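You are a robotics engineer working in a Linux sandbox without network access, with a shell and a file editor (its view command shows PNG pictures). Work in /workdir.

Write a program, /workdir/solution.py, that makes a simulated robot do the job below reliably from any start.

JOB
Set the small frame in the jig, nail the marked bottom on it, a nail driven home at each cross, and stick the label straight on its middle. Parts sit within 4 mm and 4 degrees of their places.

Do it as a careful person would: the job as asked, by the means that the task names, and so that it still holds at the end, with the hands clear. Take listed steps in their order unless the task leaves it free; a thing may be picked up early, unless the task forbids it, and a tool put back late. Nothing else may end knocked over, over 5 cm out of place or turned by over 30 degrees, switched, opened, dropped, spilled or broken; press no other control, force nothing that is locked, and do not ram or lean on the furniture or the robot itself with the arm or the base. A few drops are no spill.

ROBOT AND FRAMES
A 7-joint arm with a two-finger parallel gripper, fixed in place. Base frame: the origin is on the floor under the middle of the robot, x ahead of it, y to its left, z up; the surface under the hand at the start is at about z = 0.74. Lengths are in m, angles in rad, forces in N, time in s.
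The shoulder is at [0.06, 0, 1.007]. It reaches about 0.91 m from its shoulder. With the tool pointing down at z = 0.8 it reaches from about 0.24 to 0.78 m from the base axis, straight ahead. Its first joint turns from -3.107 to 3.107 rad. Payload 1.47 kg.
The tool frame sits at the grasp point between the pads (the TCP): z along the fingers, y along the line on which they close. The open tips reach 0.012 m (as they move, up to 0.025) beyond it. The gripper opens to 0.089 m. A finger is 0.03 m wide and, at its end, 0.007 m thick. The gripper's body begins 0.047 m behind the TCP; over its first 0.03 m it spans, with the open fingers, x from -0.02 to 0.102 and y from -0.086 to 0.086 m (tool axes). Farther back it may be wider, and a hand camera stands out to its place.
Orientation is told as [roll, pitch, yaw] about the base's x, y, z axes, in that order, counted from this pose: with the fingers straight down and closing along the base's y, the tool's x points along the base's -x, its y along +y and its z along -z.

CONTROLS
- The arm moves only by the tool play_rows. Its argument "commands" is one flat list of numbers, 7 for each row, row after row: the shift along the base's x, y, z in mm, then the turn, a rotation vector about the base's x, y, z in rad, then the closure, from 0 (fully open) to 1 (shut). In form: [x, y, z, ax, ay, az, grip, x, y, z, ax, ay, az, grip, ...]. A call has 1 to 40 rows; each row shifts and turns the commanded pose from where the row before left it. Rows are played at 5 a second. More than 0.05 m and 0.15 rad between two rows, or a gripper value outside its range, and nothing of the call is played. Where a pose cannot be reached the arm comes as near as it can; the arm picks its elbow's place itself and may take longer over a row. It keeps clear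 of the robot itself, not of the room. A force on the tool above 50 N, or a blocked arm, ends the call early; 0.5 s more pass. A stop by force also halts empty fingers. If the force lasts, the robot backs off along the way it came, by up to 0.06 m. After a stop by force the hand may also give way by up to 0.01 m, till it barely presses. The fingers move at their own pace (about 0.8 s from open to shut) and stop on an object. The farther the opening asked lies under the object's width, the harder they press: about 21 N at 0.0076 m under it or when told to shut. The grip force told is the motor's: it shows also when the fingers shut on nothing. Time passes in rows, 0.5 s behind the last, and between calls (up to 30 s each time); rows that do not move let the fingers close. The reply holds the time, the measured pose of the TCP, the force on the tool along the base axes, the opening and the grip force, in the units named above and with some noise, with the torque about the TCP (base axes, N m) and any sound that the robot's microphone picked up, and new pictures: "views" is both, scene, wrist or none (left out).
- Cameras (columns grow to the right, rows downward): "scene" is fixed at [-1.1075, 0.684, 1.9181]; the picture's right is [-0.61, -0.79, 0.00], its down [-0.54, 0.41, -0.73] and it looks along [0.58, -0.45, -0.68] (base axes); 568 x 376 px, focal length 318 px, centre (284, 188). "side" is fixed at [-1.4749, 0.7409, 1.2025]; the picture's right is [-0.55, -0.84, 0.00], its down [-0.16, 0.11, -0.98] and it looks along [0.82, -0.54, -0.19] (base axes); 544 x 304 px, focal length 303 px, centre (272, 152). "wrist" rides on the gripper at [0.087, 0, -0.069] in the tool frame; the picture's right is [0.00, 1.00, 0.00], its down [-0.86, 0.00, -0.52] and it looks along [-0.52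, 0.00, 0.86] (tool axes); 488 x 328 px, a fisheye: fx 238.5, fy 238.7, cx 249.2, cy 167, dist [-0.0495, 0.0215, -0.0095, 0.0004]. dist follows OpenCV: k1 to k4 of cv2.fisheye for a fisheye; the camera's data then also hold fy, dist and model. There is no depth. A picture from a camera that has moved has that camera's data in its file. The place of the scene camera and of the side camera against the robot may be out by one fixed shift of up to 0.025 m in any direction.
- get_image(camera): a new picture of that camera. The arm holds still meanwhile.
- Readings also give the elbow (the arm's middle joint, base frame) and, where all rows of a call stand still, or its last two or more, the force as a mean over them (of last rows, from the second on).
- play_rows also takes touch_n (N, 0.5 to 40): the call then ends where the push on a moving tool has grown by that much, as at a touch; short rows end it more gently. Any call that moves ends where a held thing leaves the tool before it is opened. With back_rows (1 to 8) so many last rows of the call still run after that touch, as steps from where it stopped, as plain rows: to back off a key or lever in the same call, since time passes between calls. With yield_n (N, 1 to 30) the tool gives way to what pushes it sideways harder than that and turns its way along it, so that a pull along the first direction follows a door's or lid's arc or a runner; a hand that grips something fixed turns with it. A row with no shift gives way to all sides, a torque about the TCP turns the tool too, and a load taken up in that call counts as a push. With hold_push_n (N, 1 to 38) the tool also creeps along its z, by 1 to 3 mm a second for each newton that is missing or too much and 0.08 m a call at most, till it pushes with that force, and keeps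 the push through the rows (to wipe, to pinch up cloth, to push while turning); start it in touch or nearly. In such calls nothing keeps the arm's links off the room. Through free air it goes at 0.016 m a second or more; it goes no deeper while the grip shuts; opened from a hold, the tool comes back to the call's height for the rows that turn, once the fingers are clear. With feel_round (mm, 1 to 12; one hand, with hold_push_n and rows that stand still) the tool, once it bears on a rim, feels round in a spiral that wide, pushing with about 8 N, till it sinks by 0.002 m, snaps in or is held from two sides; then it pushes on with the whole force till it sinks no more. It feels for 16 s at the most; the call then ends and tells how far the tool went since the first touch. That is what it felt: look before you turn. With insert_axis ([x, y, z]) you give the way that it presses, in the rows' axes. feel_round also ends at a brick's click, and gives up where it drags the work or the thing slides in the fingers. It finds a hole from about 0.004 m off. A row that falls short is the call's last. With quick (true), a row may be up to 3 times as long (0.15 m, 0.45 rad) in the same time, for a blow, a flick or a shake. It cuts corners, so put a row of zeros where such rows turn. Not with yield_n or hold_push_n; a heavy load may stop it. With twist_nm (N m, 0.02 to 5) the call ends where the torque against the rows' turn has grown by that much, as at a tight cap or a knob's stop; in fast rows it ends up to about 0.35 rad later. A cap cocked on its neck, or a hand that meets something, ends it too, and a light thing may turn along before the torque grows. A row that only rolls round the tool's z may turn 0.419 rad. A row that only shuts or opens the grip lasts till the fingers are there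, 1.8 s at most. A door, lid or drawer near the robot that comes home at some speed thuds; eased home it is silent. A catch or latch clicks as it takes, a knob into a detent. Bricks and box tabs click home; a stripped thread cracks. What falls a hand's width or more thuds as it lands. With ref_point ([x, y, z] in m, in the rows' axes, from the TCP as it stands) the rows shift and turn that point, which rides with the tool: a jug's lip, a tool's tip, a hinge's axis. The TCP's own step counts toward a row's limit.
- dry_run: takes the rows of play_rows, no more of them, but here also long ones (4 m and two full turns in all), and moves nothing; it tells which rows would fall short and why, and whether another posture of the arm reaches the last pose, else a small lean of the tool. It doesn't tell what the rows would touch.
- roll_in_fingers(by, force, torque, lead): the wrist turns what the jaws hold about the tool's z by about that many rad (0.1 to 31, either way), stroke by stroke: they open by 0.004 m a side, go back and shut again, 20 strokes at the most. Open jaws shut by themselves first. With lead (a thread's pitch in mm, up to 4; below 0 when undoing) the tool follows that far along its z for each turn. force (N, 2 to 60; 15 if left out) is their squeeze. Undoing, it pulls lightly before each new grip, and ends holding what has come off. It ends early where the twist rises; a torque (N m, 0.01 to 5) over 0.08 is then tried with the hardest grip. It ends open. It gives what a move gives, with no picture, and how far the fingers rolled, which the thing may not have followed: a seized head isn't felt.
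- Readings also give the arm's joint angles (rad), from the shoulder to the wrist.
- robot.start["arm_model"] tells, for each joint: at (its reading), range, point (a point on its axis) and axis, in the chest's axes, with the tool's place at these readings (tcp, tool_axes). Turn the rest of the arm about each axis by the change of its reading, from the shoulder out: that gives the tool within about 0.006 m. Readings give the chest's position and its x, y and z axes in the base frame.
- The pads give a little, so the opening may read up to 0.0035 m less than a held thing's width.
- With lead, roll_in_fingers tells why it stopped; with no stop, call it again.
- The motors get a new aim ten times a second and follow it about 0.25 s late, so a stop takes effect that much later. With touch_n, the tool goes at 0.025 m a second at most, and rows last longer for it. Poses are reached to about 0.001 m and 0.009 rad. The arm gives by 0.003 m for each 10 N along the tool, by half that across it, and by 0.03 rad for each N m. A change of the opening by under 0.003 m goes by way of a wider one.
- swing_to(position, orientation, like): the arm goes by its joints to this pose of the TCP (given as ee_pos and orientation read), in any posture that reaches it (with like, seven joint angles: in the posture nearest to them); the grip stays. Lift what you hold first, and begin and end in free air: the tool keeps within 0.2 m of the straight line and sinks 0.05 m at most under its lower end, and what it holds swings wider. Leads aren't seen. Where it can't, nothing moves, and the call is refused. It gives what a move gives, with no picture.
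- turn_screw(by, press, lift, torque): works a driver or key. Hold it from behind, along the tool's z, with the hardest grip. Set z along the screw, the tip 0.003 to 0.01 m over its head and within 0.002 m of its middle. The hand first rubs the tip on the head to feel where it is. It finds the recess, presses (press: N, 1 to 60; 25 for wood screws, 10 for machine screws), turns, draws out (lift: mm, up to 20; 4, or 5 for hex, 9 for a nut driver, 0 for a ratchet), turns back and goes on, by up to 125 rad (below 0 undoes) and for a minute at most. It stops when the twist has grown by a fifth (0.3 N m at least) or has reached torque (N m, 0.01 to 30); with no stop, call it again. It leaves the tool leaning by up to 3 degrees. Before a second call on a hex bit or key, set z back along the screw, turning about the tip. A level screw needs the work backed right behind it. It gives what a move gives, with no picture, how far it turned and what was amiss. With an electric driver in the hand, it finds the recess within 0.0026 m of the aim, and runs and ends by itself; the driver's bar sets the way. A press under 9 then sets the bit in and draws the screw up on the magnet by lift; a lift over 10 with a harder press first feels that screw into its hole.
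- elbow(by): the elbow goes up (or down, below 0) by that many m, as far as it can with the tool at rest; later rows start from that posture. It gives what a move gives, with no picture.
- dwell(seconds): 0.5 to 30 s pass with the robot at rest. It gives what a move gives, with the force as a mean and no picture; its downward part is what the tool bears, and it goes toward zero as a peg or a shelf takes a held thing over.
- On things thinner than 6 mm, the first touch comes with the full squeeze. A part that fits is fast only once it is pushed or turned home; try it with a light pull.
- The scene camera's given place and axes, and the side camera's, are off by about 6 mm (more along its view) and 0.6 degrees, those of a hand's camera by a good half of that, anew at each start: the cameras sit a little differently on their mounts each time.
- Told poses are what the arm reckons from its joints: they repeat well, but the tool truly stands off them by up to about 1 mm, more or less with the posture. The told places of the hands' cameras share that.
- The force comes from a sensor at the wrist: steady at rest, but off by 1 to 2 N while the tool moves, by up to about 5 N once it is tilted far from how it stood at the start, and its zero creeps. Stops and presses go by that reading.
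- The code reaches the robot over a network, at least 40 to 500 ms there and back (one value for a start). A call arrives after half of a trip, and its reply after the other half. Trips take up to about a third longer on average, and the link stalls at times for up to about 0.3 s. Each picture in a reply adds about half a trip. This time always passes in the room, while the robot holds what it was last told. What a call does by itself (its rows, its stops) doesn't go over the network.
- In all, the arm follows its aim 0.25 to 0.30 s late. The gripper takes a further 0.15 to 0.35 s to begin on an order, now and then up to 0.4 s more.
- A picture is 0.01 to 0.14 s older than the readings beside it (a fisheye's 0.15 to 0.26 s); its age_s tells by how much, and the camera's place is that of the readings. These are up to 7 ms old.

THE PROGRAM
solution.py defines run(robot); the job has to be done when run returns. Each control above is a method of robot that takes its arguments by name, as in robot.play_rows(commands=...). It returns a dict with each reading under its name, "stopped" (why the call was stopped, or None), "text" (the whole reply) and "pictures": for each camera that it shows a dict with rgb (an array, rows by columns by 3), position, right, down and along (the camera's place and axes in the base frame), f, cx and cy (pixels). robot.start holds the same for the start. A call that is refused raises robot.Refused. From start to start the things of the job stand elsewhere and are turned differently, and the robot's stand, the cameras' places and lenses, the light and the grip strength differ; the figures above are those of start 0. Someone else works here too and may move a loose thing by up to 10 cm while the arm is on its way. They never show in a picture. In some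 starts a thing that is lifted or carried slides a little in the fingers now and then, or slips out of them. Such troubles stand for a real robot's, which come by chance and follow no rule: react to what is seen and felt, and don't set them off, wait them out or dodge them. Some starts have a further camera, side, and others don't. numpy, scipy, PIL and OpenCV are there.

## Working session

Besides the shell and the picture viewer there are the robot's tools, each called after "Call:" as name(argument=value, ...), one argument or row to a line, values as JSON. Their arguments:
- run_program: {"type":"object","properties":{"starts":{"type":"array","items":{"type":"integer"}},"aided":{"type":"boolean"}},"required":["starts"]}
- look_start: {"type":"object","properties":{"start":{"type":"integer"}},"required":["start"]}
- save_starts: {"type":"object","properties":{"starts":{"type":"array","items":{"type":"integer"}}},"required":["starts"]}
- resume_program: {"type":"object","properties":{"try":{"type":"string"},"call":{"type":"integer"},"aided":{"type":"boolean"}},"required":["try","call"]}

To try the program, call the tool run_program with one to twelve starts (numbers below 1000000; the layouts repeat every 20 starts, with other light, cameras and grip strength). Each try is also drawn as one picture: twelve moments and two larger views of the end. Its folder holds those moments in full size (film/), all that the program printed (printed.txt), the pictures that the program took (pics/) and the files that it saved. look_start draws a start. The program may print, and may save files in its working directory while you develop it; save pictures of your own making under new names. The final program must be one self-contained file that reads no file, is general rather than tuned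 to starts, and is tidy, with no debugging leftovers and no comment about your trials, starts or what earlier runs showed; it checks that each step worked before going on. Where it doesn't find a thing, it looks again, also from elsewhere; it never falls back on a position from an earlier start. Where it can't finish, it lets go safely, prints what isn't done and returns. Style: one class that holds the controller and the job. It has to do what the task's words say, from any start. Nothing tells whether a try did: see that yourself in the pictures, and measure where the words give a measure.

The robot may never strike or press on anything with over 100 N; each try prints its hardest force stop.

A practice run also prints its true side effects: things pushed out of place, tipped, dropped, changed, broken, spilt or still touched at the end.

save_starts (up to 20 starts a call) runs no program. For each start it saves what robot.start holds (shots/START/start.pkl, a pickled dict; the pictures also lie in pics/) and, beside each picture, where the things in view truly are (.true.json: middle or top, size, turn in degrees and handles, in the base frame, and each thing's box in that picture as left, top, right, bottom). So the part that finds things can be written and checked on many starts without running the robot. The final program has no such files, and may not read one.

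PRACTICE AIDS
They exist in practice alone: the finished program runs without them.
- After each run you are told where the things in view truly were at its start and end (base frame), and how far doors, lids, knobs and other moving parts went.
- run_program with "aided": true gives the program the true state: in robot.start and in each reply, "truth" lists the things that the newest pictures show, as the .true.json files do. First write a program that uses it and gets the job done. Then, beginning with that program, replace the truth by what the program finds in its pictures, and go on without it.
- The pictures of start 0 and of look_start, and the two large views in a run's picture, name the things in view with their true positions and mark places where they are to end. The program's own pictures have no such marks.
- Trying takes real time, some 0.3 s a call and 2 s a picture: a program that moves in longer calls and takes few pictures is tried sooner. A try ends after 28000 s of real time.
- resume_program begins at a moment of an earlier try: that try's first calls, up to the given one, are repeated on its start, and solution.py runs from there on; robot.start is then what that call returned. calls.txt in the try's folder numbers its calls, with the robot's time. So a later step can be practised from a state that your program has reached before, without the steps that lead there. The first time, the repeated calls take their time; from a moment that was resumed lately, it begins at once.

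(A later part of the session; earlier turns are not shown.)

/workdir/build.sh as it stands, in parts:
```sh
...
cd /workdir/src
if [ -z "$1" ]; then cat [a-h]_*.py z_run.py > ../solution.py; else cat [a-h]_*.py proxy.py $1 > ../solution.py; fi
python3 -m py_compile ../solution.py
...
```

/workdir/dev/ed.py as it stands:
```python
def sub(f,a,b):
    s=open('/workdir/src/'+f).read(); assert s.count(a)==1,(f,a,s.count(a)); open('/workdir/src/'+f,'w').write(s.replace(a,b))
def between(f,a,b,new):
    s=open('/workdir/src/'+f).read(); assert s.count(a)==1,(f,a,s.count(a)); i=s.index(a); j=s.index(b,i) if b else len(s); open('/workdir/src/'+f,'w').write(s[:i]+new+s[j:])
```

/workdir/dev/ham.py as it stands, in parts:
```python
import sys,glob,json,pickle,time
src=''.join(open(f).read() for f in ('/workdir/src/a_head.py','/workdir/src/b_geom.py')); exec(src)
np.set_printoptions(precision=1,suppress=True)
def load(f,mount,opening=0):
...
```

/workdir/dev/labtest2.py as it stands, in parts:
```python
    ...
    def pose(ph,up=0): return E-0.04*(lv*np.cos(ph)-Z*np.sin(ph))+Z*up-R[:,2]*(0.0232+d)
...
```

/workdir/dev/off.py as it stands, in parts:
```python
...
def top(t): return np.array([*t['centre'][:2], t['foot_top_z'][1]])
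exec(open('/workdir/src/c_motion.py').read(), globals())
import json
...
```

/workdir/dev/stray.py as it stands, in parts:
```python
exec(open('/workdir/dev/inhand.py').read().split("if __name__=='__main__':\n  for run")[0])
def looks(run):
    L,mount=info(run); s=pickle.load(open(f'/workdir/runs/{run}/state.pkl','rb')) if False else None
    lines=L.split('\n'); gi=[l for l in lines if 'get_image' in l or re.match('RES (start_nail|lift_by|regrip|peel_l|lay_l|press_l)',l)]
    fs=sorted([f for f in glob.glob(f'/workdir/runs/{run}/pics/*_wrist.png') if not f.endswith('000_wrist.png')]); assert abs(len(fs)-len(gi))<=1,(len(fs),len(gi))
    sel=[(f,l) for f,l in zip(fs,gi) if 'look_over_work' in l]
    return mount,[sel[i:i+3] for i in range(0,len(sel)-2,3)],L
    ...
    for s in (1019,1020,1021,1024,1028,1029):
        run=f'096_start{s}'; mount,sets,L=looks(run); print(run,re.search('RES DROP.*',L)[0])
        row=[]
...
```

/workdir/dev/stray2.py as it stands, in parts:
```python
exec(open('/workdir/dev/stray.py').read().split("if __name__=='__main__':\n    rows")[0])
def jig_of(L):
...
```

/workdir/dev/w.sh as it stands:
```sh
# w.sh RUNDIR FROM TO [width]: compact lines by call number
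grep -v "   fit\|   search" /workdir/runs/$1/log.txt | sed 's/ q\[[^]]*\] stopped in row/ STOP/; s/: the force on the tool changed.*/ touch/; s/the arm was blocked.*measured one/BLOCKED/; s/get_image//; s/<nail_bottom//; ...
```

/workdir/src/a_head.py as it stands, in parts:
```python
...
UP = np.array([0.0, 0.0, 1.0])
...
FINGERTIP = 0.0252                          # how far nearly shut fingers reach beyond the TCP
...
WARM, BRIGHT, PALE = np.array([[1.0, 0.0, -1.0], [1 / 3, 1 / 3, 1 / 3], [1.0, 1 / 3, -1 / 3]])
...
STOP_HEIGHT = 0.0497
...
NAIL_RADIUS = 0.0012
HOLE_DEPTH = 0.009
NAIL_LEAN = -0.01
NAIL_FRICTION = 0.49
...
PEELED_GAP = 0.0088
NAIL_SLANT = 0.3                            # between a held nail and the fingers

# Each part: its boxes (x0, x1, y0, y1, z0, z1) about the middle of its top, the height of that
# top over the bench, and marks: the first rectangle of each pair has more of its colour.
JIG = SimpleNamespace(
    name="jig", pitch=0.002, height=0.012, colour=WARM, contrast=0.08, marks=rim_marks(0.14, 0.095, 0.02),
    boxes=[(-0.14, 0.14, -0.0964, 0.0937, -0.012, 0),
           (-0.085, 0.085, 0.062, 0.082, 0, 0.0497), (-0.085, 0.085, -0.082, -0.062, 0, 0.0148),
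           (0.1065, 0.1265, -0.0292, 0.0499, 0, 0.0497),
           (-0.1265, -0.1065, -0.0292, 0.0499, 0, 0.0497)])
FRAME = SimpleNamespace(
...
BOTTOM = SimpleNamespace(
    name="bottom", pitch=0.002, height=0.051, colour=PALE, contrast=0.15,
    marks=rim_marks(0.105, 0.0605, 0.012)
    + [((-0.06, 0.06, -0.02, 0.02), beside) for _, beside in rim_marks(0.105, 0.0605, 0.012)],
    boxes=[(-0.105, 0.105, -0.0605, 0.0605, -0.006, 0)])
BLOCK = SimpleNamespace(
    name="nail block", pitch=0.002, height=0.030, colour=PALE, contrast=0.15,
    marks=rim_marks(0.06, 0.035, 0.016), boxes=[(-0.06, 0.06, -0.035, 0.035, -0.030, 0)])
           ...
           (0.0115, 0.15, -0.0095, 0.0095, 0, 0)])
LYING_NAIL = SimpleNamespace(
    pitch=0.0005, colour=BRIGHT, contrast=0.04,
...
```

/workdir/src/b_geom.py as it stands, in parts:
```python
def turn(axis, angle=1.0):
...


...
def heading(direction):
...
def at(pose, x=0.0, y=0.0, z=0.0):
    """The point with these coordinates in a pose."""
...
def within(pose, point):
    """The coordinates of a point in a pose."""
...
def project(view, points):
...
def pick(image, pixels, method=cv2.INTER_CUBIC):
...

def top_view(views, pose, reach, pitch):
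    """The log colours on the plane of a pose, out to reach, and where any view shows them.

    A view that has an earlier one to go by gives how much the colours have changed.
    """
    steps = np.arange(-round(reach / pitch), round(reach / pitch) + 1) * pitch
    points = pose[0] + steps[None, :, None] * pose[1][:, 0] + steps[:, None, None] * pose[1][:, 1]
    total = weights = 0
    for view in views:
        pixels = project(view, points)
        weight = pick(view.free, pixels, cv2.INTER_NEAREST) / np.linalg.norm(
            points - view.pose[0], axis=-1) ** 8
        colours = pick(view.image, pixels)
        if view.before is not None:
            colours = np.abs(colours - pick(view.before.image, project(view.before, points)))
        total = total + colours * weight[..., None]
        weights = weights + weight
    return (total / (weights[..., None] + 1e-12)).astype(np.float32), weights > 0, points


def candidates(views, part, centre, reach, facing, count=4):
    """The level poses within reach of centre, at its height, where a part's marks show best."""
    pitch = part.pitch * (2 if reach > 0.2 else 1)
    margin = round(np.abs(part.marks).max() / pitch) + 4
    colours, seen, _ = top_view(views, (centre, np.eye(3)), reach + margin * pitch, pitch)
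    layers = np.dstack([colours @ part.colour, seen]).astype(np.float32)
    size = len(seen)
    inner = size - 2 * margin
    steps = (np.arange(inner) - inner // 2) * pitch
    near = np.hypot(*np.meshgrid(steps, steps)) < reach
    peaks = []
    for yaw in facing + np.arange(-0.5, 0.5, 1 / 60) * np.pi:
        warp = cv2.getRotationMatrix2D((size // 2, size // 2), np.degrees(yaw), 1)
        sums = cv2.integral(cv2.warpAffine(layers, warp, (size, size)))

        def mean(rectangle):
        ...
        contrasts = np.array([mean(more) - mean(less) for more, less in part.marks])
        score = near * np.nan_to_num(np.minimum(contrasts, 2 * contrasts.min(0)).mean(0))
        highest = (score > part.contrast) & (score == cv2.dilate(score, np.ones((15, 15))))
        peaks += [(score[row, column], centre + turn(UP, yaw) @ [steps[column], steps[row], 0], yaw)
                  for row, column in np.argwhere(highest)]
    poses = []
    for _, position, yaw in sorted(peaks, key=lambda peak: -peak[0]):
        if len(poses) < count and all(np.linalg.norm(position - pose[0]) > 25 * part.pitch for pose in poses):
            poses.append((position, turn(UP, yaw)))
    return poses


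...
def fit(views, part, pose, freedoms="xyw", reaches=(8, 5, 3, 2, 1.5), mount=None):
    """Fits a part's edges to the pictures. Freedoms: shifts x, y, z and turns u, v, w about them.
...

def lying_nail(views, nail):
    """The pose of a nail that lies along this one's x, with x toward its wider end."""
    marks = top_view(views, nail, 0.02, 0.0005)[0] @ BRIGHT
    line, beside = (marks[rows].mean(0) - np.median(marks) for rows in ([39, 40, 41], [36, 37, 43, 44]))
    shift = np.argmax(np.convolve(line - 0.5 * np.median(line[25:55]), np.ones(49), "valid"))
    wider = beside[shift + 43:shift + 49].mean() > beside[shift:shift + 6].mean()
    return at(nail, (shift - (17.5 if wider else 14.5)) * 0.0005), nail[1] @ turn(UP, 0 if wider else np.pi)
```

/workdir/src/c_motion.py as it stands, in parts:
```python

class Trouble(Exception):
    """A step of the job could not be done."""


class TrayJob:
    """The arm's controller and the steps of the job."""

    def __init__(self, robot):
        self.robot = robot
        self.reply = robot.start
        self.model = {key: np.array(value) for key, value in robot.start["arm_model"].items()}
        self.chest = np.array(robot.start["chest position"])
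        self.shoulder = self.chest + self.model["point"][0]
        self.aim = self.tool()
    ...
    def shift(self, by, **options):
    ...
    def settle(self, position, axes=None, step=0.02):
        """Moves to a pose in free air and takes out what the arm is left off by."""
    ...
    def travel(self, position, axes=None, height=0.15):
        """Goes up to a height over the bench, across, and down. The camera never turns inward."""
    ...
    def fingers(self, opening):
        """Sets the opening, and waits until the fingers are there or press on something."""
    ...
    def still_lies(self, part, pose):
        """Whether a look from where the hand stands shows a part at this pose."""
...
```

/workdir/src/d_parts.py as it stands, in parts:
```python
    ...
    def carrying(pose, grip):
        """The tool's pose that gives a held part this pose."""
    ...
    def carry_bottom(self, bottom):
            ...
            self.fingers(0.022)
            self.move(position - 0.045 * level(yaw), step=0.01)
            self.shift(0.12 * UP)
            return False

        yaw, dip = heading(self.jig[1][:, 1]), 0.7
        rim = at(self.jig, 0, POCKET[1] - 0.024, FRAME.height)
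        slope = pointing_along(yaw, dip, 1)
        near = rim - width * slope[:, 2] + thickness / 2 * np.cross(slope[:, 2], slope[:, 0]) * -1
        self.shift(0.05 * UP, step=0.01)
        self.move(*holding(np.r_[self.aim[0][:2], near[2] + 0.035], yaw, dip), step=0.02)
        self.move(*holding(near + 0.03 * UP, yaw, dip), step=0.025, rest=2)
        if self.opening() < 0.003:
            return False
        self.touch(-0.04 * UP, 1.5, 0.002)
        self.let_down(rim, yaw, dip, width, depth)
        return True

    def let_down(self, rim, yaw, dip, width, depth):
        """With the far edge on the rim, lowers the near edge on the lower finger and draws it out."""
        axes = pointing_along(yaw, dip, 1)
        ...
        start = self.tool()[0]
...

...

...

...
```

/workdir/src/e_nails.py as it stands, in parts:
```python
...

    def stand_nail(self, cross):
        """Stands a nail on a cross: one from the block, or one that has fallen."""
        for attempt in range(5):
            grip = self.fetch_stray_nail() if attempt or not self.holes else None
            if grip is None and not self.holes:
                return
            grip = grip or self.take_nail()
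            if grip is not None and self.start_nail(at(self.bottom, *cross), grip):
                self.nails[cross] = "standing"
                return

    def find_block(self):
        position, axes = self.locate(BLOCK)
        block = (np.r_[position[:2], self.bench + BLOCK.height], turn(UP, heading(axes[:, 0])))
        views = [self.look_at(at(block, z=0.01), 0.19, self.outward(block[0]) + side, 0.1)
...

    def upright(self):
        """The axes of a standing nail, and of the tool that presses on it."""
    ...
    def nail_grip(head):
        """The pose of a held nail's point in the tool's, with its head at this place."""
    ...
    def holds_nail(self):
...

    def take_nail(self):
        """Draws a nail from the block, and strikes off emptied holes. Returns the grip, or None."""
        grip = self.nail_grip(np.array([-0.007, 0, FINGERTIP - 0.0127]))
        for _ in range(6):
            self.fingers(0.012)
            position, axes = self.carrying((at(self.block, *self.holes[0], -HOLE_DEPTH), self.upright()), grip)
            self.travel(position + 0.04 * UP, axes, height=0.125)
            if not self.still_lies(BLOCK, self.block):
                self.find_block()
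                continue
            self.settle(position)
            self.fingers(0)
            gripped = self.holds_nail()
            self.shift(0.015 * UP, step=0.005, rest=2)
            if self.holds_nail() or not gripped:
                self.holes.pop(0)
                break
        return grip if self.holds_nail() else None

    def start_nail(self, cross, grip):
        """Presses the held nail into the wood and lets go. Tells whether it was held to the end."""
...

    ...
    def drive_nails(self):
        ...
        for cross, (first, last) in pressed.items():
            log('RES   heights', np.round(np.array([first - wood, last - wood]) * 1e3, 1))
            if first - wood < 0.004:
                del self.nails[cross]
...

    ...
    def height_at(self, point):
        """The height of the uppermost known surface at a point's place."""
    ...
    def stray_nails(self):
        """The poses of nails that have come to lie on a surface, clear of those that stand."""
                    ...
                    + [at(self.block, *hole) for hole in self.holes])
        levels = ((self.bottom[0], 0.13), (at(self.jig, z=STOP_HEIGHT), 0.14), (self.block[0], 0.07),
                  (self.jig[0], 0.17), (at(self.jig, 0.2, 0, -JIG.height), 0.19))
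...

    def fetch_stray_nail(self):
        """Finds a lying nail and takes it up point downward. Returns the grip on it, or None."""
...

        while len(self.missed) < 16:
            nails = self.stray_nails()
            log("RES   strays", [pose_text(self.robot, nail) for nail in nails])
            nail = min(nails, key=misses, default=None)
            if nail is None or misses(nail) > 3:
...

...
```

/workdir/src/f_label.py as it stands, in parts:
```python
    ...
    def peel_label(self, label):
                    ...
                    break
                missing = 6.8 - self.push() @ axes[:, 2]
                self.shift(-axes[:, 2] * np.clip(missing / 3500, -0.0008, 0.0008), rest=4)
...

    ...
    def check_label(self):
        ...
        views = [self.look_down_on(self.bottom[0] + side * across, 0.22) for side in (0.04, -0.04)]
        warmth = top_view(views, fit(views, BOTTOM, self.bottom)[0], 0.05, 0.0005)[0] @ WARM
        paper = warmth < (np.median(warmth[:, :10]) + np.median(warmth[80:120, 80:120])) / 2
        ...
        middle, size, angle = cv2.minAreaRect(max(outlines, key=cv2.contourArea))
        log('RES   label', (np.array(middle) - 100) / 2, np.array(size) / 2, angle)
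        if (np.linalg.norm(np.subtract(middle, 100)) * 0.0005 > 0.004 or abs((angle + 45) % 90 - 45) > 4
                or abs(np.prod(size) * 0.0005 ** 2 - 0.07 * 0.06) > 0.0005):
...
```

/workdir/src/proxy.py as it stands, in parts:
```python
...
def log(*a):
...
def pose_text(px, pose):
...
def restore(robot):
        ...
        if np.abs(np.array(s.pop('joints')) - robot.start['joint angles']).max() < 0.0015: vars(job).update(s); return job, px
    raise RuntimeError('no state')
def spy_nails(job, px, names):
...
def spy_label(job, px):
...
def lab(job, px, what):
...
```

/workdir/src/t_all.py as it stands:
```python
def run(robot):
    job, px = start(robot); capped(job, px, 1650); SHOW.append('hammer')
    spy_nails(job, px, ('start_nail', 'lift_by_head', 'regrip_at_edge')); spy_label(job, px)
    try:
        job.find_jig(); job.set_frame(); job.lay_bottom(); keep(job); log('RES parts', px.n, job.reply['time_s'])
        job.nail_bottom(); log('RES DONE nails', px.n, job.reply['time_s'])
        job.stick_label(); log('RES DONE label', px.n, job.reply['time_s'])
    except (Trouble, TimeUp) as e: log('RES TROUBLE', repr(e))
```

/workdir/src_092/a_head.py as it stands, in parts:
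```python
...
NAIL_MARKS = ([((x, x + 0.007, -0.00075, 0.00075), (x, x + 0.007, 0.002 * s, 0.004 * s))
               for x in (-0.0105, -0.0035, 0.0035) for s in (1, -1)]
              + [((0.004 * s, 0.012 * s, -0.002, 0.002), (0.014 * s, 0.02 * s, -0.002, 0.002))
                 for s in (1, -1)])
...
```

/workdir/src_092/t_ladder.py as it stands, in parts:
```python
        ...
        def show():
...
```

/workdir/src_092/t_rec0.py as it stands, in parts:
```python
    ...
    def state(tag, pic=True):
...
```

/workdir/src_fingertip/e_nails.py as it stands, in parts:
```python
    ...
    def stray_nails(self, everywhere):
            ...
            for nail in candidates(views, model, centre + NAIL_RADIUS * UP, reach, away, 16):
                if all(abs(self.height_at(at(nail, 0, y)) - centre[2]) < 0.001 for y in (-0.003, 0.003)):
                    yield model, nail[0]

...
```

View /workdir/dev/o.png

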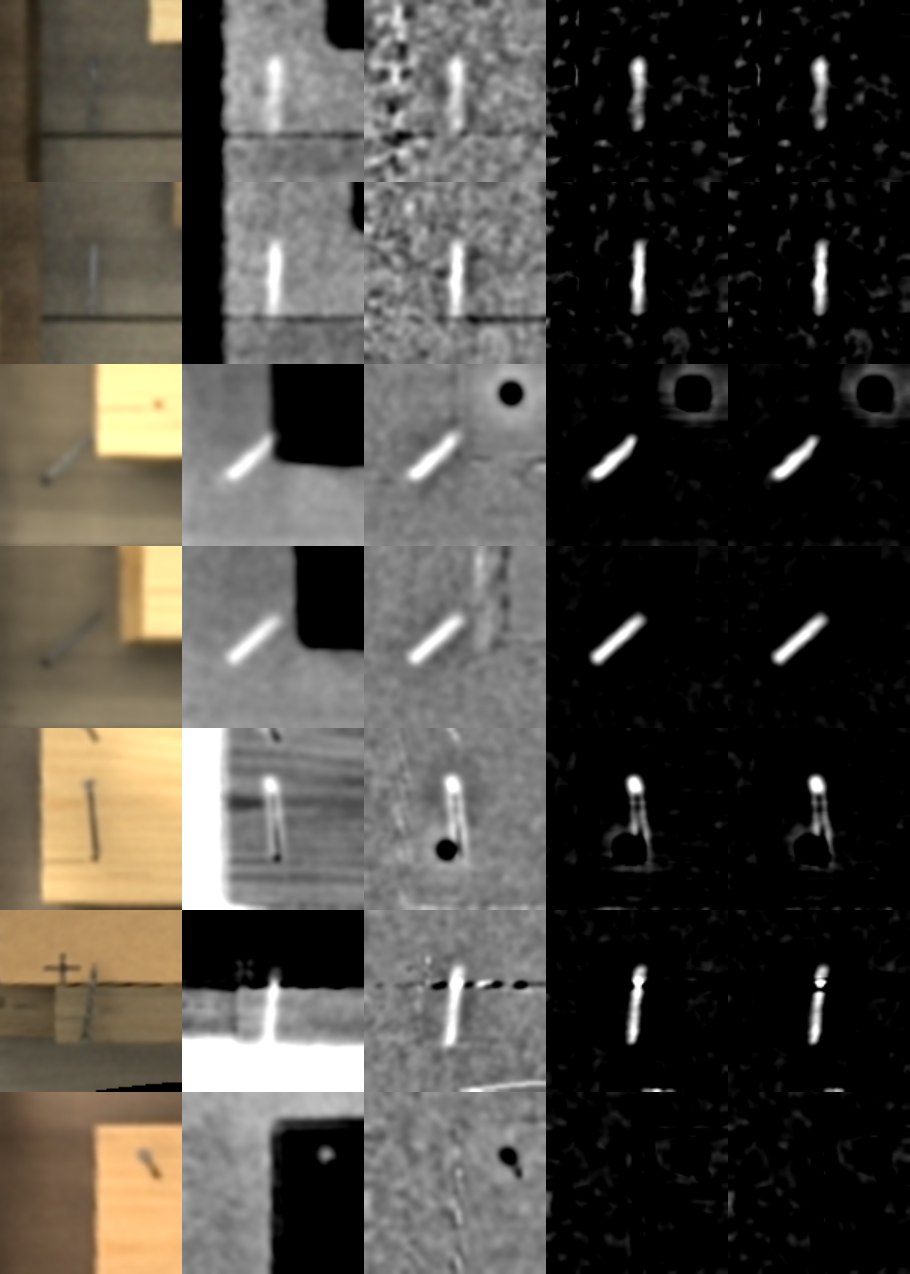

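```bash
cd /workdir; python3 - <<'E'
exec(open('dev/ed.py').read())
between('b_geom.py','def top_view(','def candidates(','''def top_view(views, pose, colour, reach, pitch):
    """How much of a colour lies on the plane of a pose, out to reach, and where any view shows it.

    A view with an earlier one to go by gives only what has been added since.
    """
    steps = np.arange(-round(reach / pitch), round(reach / pitch) + 1) * pitch
    points = pose[0] + steps[None, :, None] * pose[1][:, 0] + steps[:, None, None] * pose[1][:, 1]
    total = weights = 0
    for view in views:
        pixels = project(view, points)
        amount = pick(view.image @ colour, pixels)
        if view.before is not None:
            earlier = pick(view.before.image @ colour, project(view.before, points))
            exposure = cv2.GaussianBlur(amount - earlier, (0, 0), 12)
            bound = cv2.dilate(cv2.GaussianBlur(earlier, (0, 0), 1.5), np.ones((7, 7)))
            amount = np.maximum(amount - exposure - bound, 0)
        distance = np.linalg.norm(points - view.pose[0], axis=-1)
        weight = pick(view.free, pixels, cv2.INTER_NEAREST) / distance ** 8
        total, weights = total + amount * weight, weights + weight
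    return total / (weights + 1e-12), weights > 0


''')
sub('b_geom.py','''    colours, seen, _ = top_view(views, (centre, np.eye(3)), reach + margin * pitch, pitch)
    layers = np.dstack([colours @ part.colour, seen]).astype(np.float32)
    size = len(seen)
''','''    layers = top_view(views, (centre, np.eye(3)), part.colour, reach + margin * pitch, pitch)
    layers = np.dstack(layers).astype(np.float32)
    size = len(layers)
''')
sub('b_geom.py','def lying_nail(views, nail):','def lying_nail(views, model, nail):')
sub('b_geom.py','top_view(views, nail, 0.02, 0.0005)[0] @ BRIGHT','top_view(views, nail, model.colour, 0.02, 0.0005)[0]')
sub('f_label.py','top_view(views, fit(views, BOTTOM, self.bottom)[0], 0.05, 0.0005)[0] @ WARM','top_view(views, fit(views, BOTTOM, self.bottom)[0], WARM, 0.05, 0.0005)[0]')
between('a_head.py','LYING_NAIL = ',None,'''NAIL_MARKS = ([((x, x + 0.007, -0.00075, 0.00075), (x, x + 0.007, 0.003 * s, 0.005 * s))
               for x in (-0.0105, -0.0035, 0.0035) for s in (1, -1)]
              + [((0.004 * s, 0.012 * s, -0.001, 0.001), (0.015 * s, 0.021 * s, -0.001, 0.001))
                 for s in (1, -1)])
NAIL_ON_PALE = SimpleNamespace(pitch=0.0005, colour=-PALE, contrast=0.1, marks=NAIL_MARKS)
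NAIL_ON_DARK = SimpleNamespace(pitch=0.0005, colour=-WARM, contrast=0.025, marks=NAIL_MARKS)
''')
between('e_nails.py','        levels = ((self.bottom[0], 0.13)','    def fetch_stray_nail','''        levels = ((NAIL_ON_PALE, self.bottom[0], 0.13), (NAIL_ON_PALE, self.block[0], 0.07),
                  (NAIL_ON_DARK, at(self.jig, z=STOP_HEIGHT), 0.14), (NAIL_ON_DARK, self.jig[0], 0.17),
                  (NAIL_ON_DARK, at(self.jig, 0.22, 0, -JIG.height), 0.17))
        return [lying_nail(views, model, nail) for model, centre, reach in levels
                for nail in candidates(views, model, centre + NAIL_RADIUS * UP, reach, 0)
                if abs(self.height_at(nail[0]) - centre[2]) < 0.001
                and all(np.linalg.norm(place - nail[0]) > 0.028 for place in standing)]

''')
E
cat > dev/stray4.py <<'E'
exec(open('/workdir/dev/stray.py').read().split("if __name__=='__main__':\n    rows")[0])
src=open('/workdir/src/b_geom.py').read().replace("poses.append((position, turn(UP, yaw)))","poses.append((position, turn(UP, yaw))); SC[tuple(position)]=_"); SC={}
exec(src+''.join(open(f'/workdir/src/{f}').read() for f in ('c_motion.py','d_parts.py','e_nails.py')))
ln=lying_nail
def lying_nail(v,m,n): r=ln(v,m,n); return (*r,SC[tuple(n[0])])
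for a in sys.argv[1:]:
    s,k=a.split(':'); run=f'096_start{s}'; mount,sets,L=looks(run); job=TrayJob.__new__(TrayJob); vars(job).update(pickle.load(open(f'/workdir/runs/{run}/state.pkl','rb'))); job.holes=[]; job.nails={}
    job.look_over_work=lambda:[load(f,mount) for f,_ in sets[int(k)]]; t=time.time(); r=job.stray_nails()
    T={m[0] for _,l in sets[int(k)] for m in re.finditer(r'nail\([^)]*\) y[-\d]+ t[89]\d',l)}
    print(a,*T,f'{time.time()-t:.0f}s',*[f"\n    {within(job.jig,p)*1e3+[0,0,752]} y{np.degrees(heading(job.jig[1].T@ax[:,0])):.0f} s{sc:.3f}" for p,ax,sc in r])
E
time python3 dev/stray4.py 1018:1 1019:1 1020:1 1021:1 1022:1 1023:1 1024:1 1025:1 1025:2 1026:1 1026:2 1027:1 1027:2 1028:1 1029:1
```

```text
1018:1 nail(-72.4,67.0,805.0) y8 t93 24s 
    [-72.7  69.5 802.9] y-84 s0.086 
    [-86.1  82.7 753.2] y-84 s0.079
1019:1 25s 
    [157.5  27.5 741.2] y-87 s0.069
1020:1 25s
1021:1 27s 
    [169.1   8.2 741.2] y138 s0.076
1022:1 nail(60.1,17.6,805.0) y44 t88 24s 
    [ 61.3  17.2 804.4] y-42 s0.263
1023:1 nail(202.3,-17.6,771.0) y-5 t88 29s 
    [202.5 -18.5 771.9] y-96 s0.313
1024:1 31s
1025:1 nail(38.9,43.3,805.0) y-28 t88 29s 
    [ 38.4  44.  804.5] y60 s0.248
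1025:2 nail(189.5,0.1,771.0) y-13 t90 31s 
    [105.1  -3.4 804.5] y-84 s0.294 
    [105.2  10.4 804.5] y-96 s0.255 
    [104.8  16.  804.5] y84 s0.192
1026:1 nail(-49.0,34.3,805.0) y-20 t88 30s 
    [-48.5  33.8 805.5] y-111 s0.274
1026:2 nail(42.9,-47.7,805.0) y36 t88 35s 
    [ 42.3 -46.9 805.5] y-51 s0.195 
    [-57.2  60.7 805.5] y6 s0.161 
    [-15.3  60.8 805.5] y-6 s0.160 
    [ 15.2  60.7 805.5] y-174 s0.156
1027:1 nail(9.5,20.8,805.0) y-12 t88 31s 
    [ 10.   21.2 804.4] y-102 s0.331
1027:2 nail(33.6,-28.7,805.0) y57 t88 29s 
    [ 33.2 -28.2 804.4] y153 s0.251
1028:1 32s
1029:1 35s
real	7m16.691s
user	6m29.959s
sys	0m21.420s
```

```bash
cd /workdir; python3 - <<'E'
exec(open('dev/ed.py').read())
sub('b_geom.py','(2 if reach > 0.2 else 1)','(2 if reach > 100 * part.pitch else 1)')
sub('b_geom.py','''            exposure = cv2.GaussianBlur(amount - earlier, (0, 0), 12)
            bound = cv2.dilate(cv2.GaussianBlur(earlier, (0, 0), 1.5), np.ones((7, 7)))
''','''            exposure = cv2.GaussianBlur(amount - earlier, (0, 0), 0.006 / pitch)
            earlier = cv2.GaussianBlur(earlier, (0, 0), 0.00075 / pitch)
            bound = cv2.dilate(earlier, np.ones((2 * int(0.0016 / pitch) + 1,) * 2))
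''')
between('b_geom.py','def lying_nail(','    marks = ','''def lying_nail(views, model, rough):
    """The pose of a nail that lies about at this one, with x toward its wider end."""
    nail, = candidates(views, model, rough[0], 0.004, 0, 1) or [rough]
''')
sub('e_nails.py','''                if abs(self.height_at(nail[0]) - centre[2]) < 0.001
''','''                if all(abs(self.height_at(at(nail, 0, y)) - centre[2]) < 0.001 for y in (-0.003, 0.003))
''')
E
sed -i 's/SC\[tuple(n\[0\])\]/SC[tuple(n[0])]/' dev/stray4.py; time python3 dev/stray4.py 1019:1 1021:1 1023:1 1026:2 1029:1; n=$(grep -n "RES lift_by" runs/096_start1022/log.txt | head -1 | cut -d: -f1); sed -n "$((n-14)),$((n+6))p" runs/096_start1022/log.txt | cut -c1-150 | sed 's/<fetch_stray_nail//; s/<g//'
```

```text
1019:1 6s 
    [157.5  27.5 741.2] y-87 s0.069
1021:1 7s 
    [169.1   8.2 741.2] y138 s0.077
1023:1 nail(202.3,-17.6,771.0) y-5 t88 6s 
    [202.5 -18.5 771.9] y-96 s0.316
1026:2 nail(42.9,-47.7,805.0) y36 t88 6s 
    [ 42.3 -46.9 805.5] y-51 s0.199
1029:1 6s
147 lift_by_head t254 T(-20.7,-49.6,913.0) F(-0.2,0.2,-0.4) w8.0 g0
148 lift_by_head t255 T(-20.7,-49.6,913.0) F(-0.2,0.2,-0.4) w8.0 g0
149 lift_by_head t258 T(65.5,14.6,864.2) F(0.0,0.4,-0.7) w8.0 g0 n(60.1,17.6,805.0)t88z0.802
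150 lift_by_head t260 T(65.1,14.5,833.0) F(0.1,0.1,-0.3) w8.0 g0 n(60.1,17.6,805.0)t88z0.802
151 lift_by_head t261 T(65.1,14.5,833.2) F(0.1,0.2,-0.2) w8.0 g0 n(60.1,17.6,805.0)t88z0.802
152 touch<lift_by_head t263 T(64.9,15.2,829.0) F(0.1,0.1,-0.1) w8.0 g0 q[ 0.6   0.29  0.19  2.1  -0.08  0.75 -0.78] stopped in row 7: the force on the
153 touch<lift_by_head t264 T(64.9,15.2,829.0) F(0.1,0.1,-0.2) w8.0 g0 n(60.1,17.6,805.0)t88z0.802
154 lift_by_head t266 T(64.8,14.6,828.9) F(0.1,1.3,1.5) w7.6 g0 n(60.1,17.6,805.0)t88z0.802
155 lift_by_head t267 T(64.9,14.7,828.9) F(0.2,0.2,4.4) w8.0 g0 n(60.1,17.6,805.0)t88z0.802
156 lift_by_head t268 T(64.9,14.7,828.9) F(0.1,0.8,2.7) w8.0 g0 n(60.1,17.6,805.0)t88z0.802
157 lift_by_head t269 T(64.9,13.9,828.6) F(-0.2,0.4,2.3) w3.6 g25 n(60.8,18.3,805.0)t88z0.802
158 lift_by_head t270 T(64.9,14.1,828.6) F(0.2,0.1,0.2) w3.6 g25 n(60.8,18.3,805.0)t88z0.802
159 lift_by_head t272 T(64.9,14.7,833.0) F(0.2,-0.0,-0.2) w3.6 g25 n(60.8,18.3,810.0)t88z0.807
160 fetch_stray_nail t273 T(64.9,14.9,833.1) F(0.1,0.1,-0.2) w3.6 g25 n(60.1,19.0,810.0)t88z0.807
RES lift_by_head 14 calls t273 -> ok w3.6 g25 (60.1,19.0,810.0) t88 [0.807, 0.813] hand[ 6.3 -0.1 23.1]
161 regrip_at_edge t275 T(92.5,-30.2,850.0) F(0.4,0.6,-0.4) w0.0 g23 q[ 0.48  0.12  0.24  2.26 -0.04  0.76 -1.39] stopped in row 7: t
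162 regrip_at_edge t276 T(103.0,-47.8,834.0) F(0.1,0.2,-0.3) w0.0 g23
163 fetch_stray_nail t277 T(102.9,-47.7,834.0) F(0.1,0.2,-0.3) w0.0 g22
RES regrip_at_edge 3 calls t277 -> None w0.0 g22 None
164 look_over_work<stray_nails t278 T(103.0,-47.8,834.0) F(0.1,0.2,-0.2) w0.0 g23
165 look_over_work<stray_nails t279 T(103.0,-47.8,834.0) F(0.1,0.3,-0.3) w0.0 g23
real	0m33.017s
user	0m28.931s
sys	0m1.535s
```

```bash
cd /workdir; cp -r src src_096; python3 - <<'E'
exec(open('dev/ed.py').read())
import re,glob
between('e_nails.py','    def stand_nail(self','    def find_block(self):','''    def stand_nail(self, cross):
        """Stands a nail on a cross: one from the block, or one that has fallen."""
        for attempt in range(8):
            stray = self.fetch_stray_nail() if attempt or not self.holes else None
            if stray is None and not self.holes:
                return
            grip = stray or self.take_nail()
            if grip is not None and self.start_nail(at(self.bottom, *cross), grip):
                self.nails[cross] = "standing"
                if stray is None:
                    self.holes.pop(0)
                return

''')
between('e_nails.py','    def take_nail(self','    def start_nail(self','''    def take_nail(self):
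        """Draws a nail from the next hole, or strikes that off as empty. Returns the grip, or None."""
        grip = self.nail_grip(np.array([-0.007, 0, FINGERTIP - 0.0127]))
        nail = (at(self.block, *self.holes[0], -HOLE_DEPTH), self.upright())
        position, axes = self.carrying(nail, grip)
        self.fingers(0.012)
        self.travel(position + 0.04 * UP, axes, height=0.125)
        if not self.still_lies(BLOCK, self.block):
            self.find_block()
            return None
        self.settle(position)
        self.fingers(0)
        if not self.holds_nail():
            self.holes.pop(0)
        self.shift(0.015 * UP, step=0.005, rest=2)
        return grip if self.holds_nail() else None

''')
sub('e_nails.py',"""            log('RES   heights', np.round(np.array([first - wood, last - wood]) * 1e3, 1))
""","")
sub('e_nails.py',"""            log("RES   strays", [pose_text(self.robot, nail) for nail in nails])
""","")
sub('e_nails.py',"""            nails = self.stray_nails()
            nail = min(nails, key=misses, default=None)
""","""            nail = min(self.stray_nails(), key=misses, default=None)
""")
sub('e_nails.py','len(self.missed) < 16','len(self.missed) < 12')
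sub('f_label.py',"""        log('RES   label', (np.array(middle) - 100) / 2, np.array(size) / 2, angle)
""","")
sub('c_motion.py','''class Trouble(Exception):
    """A step of the job could not be done."""


''','')
sub('c_motion.py','''    """The arm's controller and the steps of the job."""''','''    """The arm's controller and the steps of the job. A step that fails raises RuntimeError."""''')
for f in ('c_motion.py','d_parts.py','e_nails.py','f_label.py','z_run.py'):
    s=open('src/'+f).read().replace('Trouble','RuntimeError'); open('src/'+f,'w').write(s)
sub('d_parts.py','self.let_down(rim, yaw, dip, width, depth)','self.let_down(yaw, dip, width)')
sub('d_parts.py','def let_down(self, rim, yaw, dip, width, depth):','def let_down(self, yaw, dip, width):')
sub('d_parts.py','thickness / 2 * np.cross(slope[:, 2], slope[:, 0]) * -1','XX')
sub('d_parts.py','+ XX','- thickness / 2 * slope[:, 1]')
between('a_head.py','NAIL_LEAN = ','\n# Each part','''NAIL_SLANT = 0.3                            # between a held nail and the fingers
NAIL_LEAN = -0.01                           # of a nail as it is set on its cross
NAIL_FRICTION = 0.49                        # the push that the pads pass on, for each N of grip
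NAIL_SHEAR = 0.31                           # the least push to the side, for each N downward
START_FORCE = 16.5                          # of the fingers on a nail
DRIVE_FORCE = 47                            # of the hammer on a nail
PEEL_FORCE = 6.8                            # draws the label slowly off its backing
PEEL_DIP = 1.15                             # of the fingers while they peel and carry the label
PEELED_GAP = 0.0088                         # from the fingertips to the peeled label's crease
''')
sub('f_label.py','missing = 6.8 -','missing = PEEL_FORCE -')
s=open('src/proxy.py').read()
s+='''Trouble = RuntimeError
def spy_more(job, px):
    def wrap(name, show):
        f = getattr(job, name)
        def g(*a):
            r = f(*a); log('RES  ', name, show(r, a)); return r
        setattr(job, name, g)
    wrap('stray_nails', lambda r, a: [pose_text(px, n) for n in r])
    wrap('press_on', lambda r, a: np.round(np.array(r) * 1e3, 1))
    wrap('take_frame', lambda r, a: r is not None)
    wrap('carry_bottom', lambda r, a: r)
    wrap('release_label', lambda r, a: lab(job, px, 'released'))
'''
open('src/proxy.py','w').write(s)
sub('t_all.py','spy_label(job, px)','spy_label(job, px); spy_more(job, px)')
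E
bash build.sh; awk 'length>108' solution.py | wc -l; awk 'length>105 {print NR": "length}' solution.py | tr '\n' ' '; grep -n "log(" solution.py; bash build.sh t_all.py
```

```text
undefined: []
3
53: 106 232: 110 351: 108 511: 110 559: 107 761: 108 770: 106 914: 106 998: 107 1164: 113 149:        image=cv2.GaussianBlur(np.log(rgb + 12), (0, 0), 0.6), pose=(CAMERA_PLACE, CAMERA_AXES),
undefined: []
```

Call:
run_program(
  starts=[1030,1031,1032,1033,1034,1035,1036,1037,1038,1039,1040,1041],
  aided=true,
)

```text
start 1030: the program ran to its end; ended at 1350 s after 810 calls; force stops 0; side effects: none; picture: runs/097_start1030/film.png
truly, at the start (base frame, m): small frame middle [0.067, 0.519, 0.763], turned -46.0 degrees; marked bottom middle [0.19, 0.642, 0.788], turned -45.0 degrees; paper label middle [0.668, 0.294, 0.816], turned -50.0 degrees; leaflet middle [0.563, 0.608, 0.873], turned -46.0 degrees; peen hammer middle [0.471, 0.063, 0.788], turned -45.0 degrees; label feeder middle [0.708, 0.329, 0.777], turned -50.0 degrees
truly, at the end (base frame, m): small frame middle [0.359, 0.387, 0.775], turned -45.0 degrees; marked bottom middle [0.36, 0.387, 0.801], turned -45.0 degrees; paper label middle [0.36, 0.387, 0.804], turned -45.0 degrees; peen hammer middle [0.472, 0.063, 0.788], turned -45.0 degrees; leaflet middle [0.563, 0.608, 0.873], turned -46.0 degrees; label feeder middle [0.708, 0.328, 0.777], turned -50.0 degrees

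start 1031: the program ran to its end; ended at 1199 s after 839 calls; force stops 0; side effects: none; picture: runs/097_start1031/film.png
truly, at the start (base frame, m): small frame middle [0.352, 0.428, 0.763], turned 68.0 degrees; marked bottom middle [0.538, 0.42, 0.788], turned -90.0 degrees; paper label middle [0.599, -0.175, 0.816], turned -117.0 degrees; peen hammer middle [0.328, -0.188, 0.788], turned -90.0 degrees; label feeder middle [0.646, -0.199, 0.777], turned -117.0 degrees
truly, at the end (base frame, m): small frame middle [0.477, 0.121, 0.775], turned 90.0 degrees; marked bottom middle [0.478, 0.12, 0.801], turned -90.0 degrees; paper label middle [0.478, 0.12, 0.804], turned -90.0 degrees; leaflet middle [0.741, 0.219, 0.873], turned -85.0 degrees; peen hammer middle [0.328, -0.187, 0.788], turned -91.0 degrees; label feeder middle [0.645, -0.199, 0.777], turned -117.0 degrees

start 1032: the program ran to its end; ended at 1524 s after 950 calls; force stops 0; side effects: none; picture: runs/097_start1032/film.png
truly, at the start (base frame, m): small frame middle [0.187, 0.601, 0.763], turned 165.0 degrees; marked bottom middle [0.296, 0.748, 0.788], turned -45.0 degrees; paper label middle [0.751, 0.422, 0.816], turned -72.0 degrees; peen hammer middle [0.577, 0.17, 0.788], turned -45.0 degrees
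truly, at the end (base frame, m): small frame middle [0.466, 0.493, 0.775], turned 135.0 degrees; marked bottom middle [0.465, 0.494, 0.801], turned -45.0 degrees; paper label middle [0.465, 0.495, 0.804], turned -45.0 degrees; peen hammer middle [0.578, 0.17, 0.788], turned -45.0 degrees; leaflet middle [0.567, 0.747, 0.873], turned -50.0 degrees; label feeder middle [0.801, 0.438, 0.777], turned -72.0 degrees

start 1033: the program ran to its end; ended at 1557 s after 971 calls; force stops 0; side effects: none; picture: runs/097_start1033/film.png
truly, at the start (base frame, m): small frame middle [0.034, 0.695, 0.763], turned 149.0 degrees; marked bottom middle [0.225, 0.748, 0.788], turned -45.0 degrees; paper label middle [0.673, 0.339, 0.816], turned -54.0 degrees; peen hammer middle [0.506, 0.17, 0.788], turned -45.0 degrees
truly, at the end (base frame, m): small frame middle [0.394, 0.493, 0.775], turned 135.0 degrees; marked bottom middle [0.395, 0.492, 0.801], turned -45.0 degrees; paper label middle [0.395, 0.493, 0.804], turned -46.0 degrees; peen hammer middle [0.506, 0.17, 0.788], turned -45.0 degrees; leaflet middle [0.562, 0.718, 0.873], turned -54.0 degrees; label feeder middle [0.715, 0.37, 0.777], turned -54.0 degrees

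start 1034: the program ran to its end; ended at 1582 s after 944 calls; force stops 0; side effects: none; picture: runs/097_start1034/film.png
truly, at the start (base frame, m): small frame middle [0.127, 0.574, 0.763], turned -37.0 degrees; marked bottom middle [0.296, 0.677, 0.788], turned -45.0 degrees; paper label middle [0.791, 0.317, 0.816], turned -55.0 degrees; peen hammer middle [0.577, 0.099, 0.788], turned -45.0 degrees; leaflet middle [0.594, 0.634, 0.873], turned -45.0 degrees
truly, at the end (base frame, m): small frame middle [0.465, 0.422, 0.775], turned -45.0 degrees; marked bottom middle [0.466, 0.422, 0.801], turned -45.0 degrees; paper label middle [0.466, 0.423, 0.804], turned -45.0 degrees; leaflet middle [0.594, 0.634, 0.873], turned -45.0 degrees; peen hammer middle [0.577, 0.099, 0.788], turned -46.0 degrees

start 1035: the program ran to its end; ended at 1282 s after 881 calls; force stops 0; side effects: none; picture: runs/097_start1035/film.png
truly, at the start (base frame, m): small frame middle [0.437, 0.548, 0.763], turned -110.0 degrees; marked bottom middle [0.638, 0.47, 0.788], turned -90.0 degrees; paper label middle [0.646, -0.115, 0.816], turned -103.0 degrees; peen hammer middle [0.428, -0.138, 0.788], turned -90.0 degrees; leaflet middle [0.843, 0.294, 0.873], turned -99.0 degrees
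truly, at the end (base frame, m): small frame middle [0.577, 0.17, 0.775], turned -90.0 degrees; marked bottom middle [0.578, 0.169, 0.801], turned -90.0 degrees; paper label middle [0.577, 0.17, 0.804], turned -90.0 degrees; peen hammer middle [0.428, -0.138, 0.788], turned -91.0 degrees; leaflet middle [0.843, 0.294, 0.873], turned -99.0 degrees; label feeder middle [0.698, -0.126, 0.777], turned -103.0 degrees

start 1036: the program ran to its end; ended at 1275 s after 879 calls; force stops 0; side effects: none; picture: runs/097_start1036/film.png
truly, at the start (base frame, m): small frame middle [0.151, 0.592, 0.763], turned -32.0 degrees; marked bottom middle [0.26, 0.713, 0.788], turned -45.0 degrees; paper label middle [0.732, 0.296, 0.816], turned -54.0 degrees
truly, at the end (base frame, m): small frame middle [0.43, 0.458, 0.775], turned -45.0 degrees; marked bottom middle [0.431, 0.457, 0.801], turned -45.0 degrees; paper label middle [0.431, 0.458, 0.804], turned -45.0 degrees; peen hammer middle [0.542, 0.135, 0.788], turned -45.0 degrees; leaflet middle [0.607, 0.661, 0.873], turned -37.0 degrees

start 1037: the program ran to its end; ended at 1396 s after 806 calls; force stops 0; side effects: none; picture: runs/097_start1037/film.png
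truly, at the start (base frame, m): small frame middle [0.011, 0.59, 0.763], turned 148.0 degrees; marked bottom middle [0.154, 0.677, 0.788], turned -45.0 degrees; paper label middle [0.561, 0.296, 0.816], turned -59.0 degrees; peen hammer middle [0.436, 0.099, 0.788], turned -45.0 degrees; label feeder middle [0.607, 0.323, 0.777], turned -59.0 degrees; leaflet middle [0.408, 0.696, 0.873], turned -48.0 degrees
truly, at the end (base frame, m): small frame middle [0.324, 0.422, 0.775], turned 135.0 degrees; marked bottom middle [0.325, 0.422, 0.801], turned -45.0 degrees; paper label middle [0.324, 0.424, 0.804], turned -45.0 degrees; leaflet middle [0.408, 0.696, 0.873], turned -48.0 degrees; peen hammer middle [0.436, 0.098, 0.788], turned -45.0 degrees; label feeder middle [0.607, 0.323, 0.777], turned -59.0 degrees

start 1038: the program ran to its end; ended at 1416 s after 918 calls; force stops 0; side effects: none; picture: runs/097_start1038/film.png
truly, at the start (base frame, m): small frame middle [0.068, 0.608, 0.763], turned -53.0 degrees; marked bottom middle [0.225, 0.677, 0.788], turned -45.0 degrees; paper label middle [0.688, 0.277, 0.816], turned -30.0 degrees; peen hammer middle [0.506, 0.099, 0.788], turned -45.0 degrees
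truly, at the end (base frame, m): small frame middle [0.394, 0.422, 0.775], turned -45.0 degrees; marked bottom middle [0.394, 0.422, 0.801], turned -45.0 degrees; paper label middle [0.394, 0.422, 0.804], turned -41.0 degrees; peen hammer middle [0.506, 0.099, 0.788], turned -45.0 degrees; leaflet middle [0.559, 0.664, 0.873], turned -31.0 degrees; label feeder middle [0.715, 0.323, 0.777], turned -31.0 degrees

start 1039: the program ran to its end; ended at 1208 s after 826 calls; force stops 0; side effects: none; picture: runs/097_start1039/film.png
truly, at the start (base frame, m): small frame middle [0.026, 0.537, 0.763], turned -51.0 degrees; marked bottom middle [0.154, 0.677, 0.788], turned -45.0 degrees; paper label middle [0.607, 0.336, 0.816], turned -66.0 degrees; peen hammer middle [0.436, 0.099, 0.788], turned -45.0 degrees; leaflet middle [0.431, 0.692, 0.873], turned -46.0 degrees; label feeder middle [0.656, 0.357, 0.777], turned -66.0 degrees
truly, at the end (base frame, m): small frame middle [0.323, 0.423, 0.775], turned -45.0 degrees; marked bottom middle [0.323, 0.421, 0.801], turned -44.0 degrees; paper label middle [0.323, 0.421, 0.804], turned -44.0 degrees; leaflet middle [0.431, 0.692, 0.873], turned -46.0 degrees; peen hammer middle [0.435, 0.099, 0.788], turned -45.0 degrees; label feeder middle [0.656, 0.357, 0.777], turned -66.0 degrees

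start 1040: the program ran to its end; ended at 1558 s after 969 calls; force stops 0; side effects: none; picture: runs/097_start1040/film.png
truly, at the start (base frame, m): small frame middle [0.034, 0.636, 0.763], turned -62.0 degrees; marked bottom middle [0.154, 0.748, 0.788], turned -45.0 degrees; paper label middle [0.655, 0.373, 0.816], turned -27.0 degrees; peen hammer middle [0.436, 0.17, 0.788], turned -45.0 degrees
truly, at the end (base frame, m): small frame middle [0.323, 0.493, 0.775], turned -45.0 degrees; marked bottom middle [0.323, 0.493, 0.801], turned -45.0 degrees; wire nail middle [0.362, 0.53, 0.792], turned -41.0 degrees; wire nail middle [0.286, 0.453, 0.792], turned -45.0 degrees; paper label middle [0.655, 0.373, 0.816], turned -27.0 degrees; label feeder middle [0.679, 0.42, 0.777], turned -27.0 degrees; peen hammer middle [0.436, 0.169, 0.788], turned -45.0 degrees; leaflet middle [0.48, 0.782, 0.873], turned -48.0 degrees

start 1041: the program ran to its end; ended at 1648 s after 863 calls; force stops 0; side effects: none; picture: runs/097_start1041/film.png
truly, at the start (base frame, m): small frame middle [0.13, 0.555, 0.763], turned 138.0 degrees; marked bottom middle [0.26, 0.713, 0.788], turned -45.0 degrees; paper label middle [0.773, 0.341, 0.816], turned -23.0 degrees; peen hammer middle [0.542, 0.134, 0.788], turned -45.0 degrees
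truly, at the end (base frame, m): small frame middle [0.429, 0.459, 0.775], turned 135.0 degrees; marked bottom middle [0.431, 0.457, 0.801], turned -45.0 degrees; paper label middle [0.433, 0.457, 0.804], turned -45.0 degrees; peen hammer middle [0.542, 0.134, 0.788], turned -45.0 degrees; leaflet middle [0.522, 0.746, 0.873], turned -53.0 degrees
```

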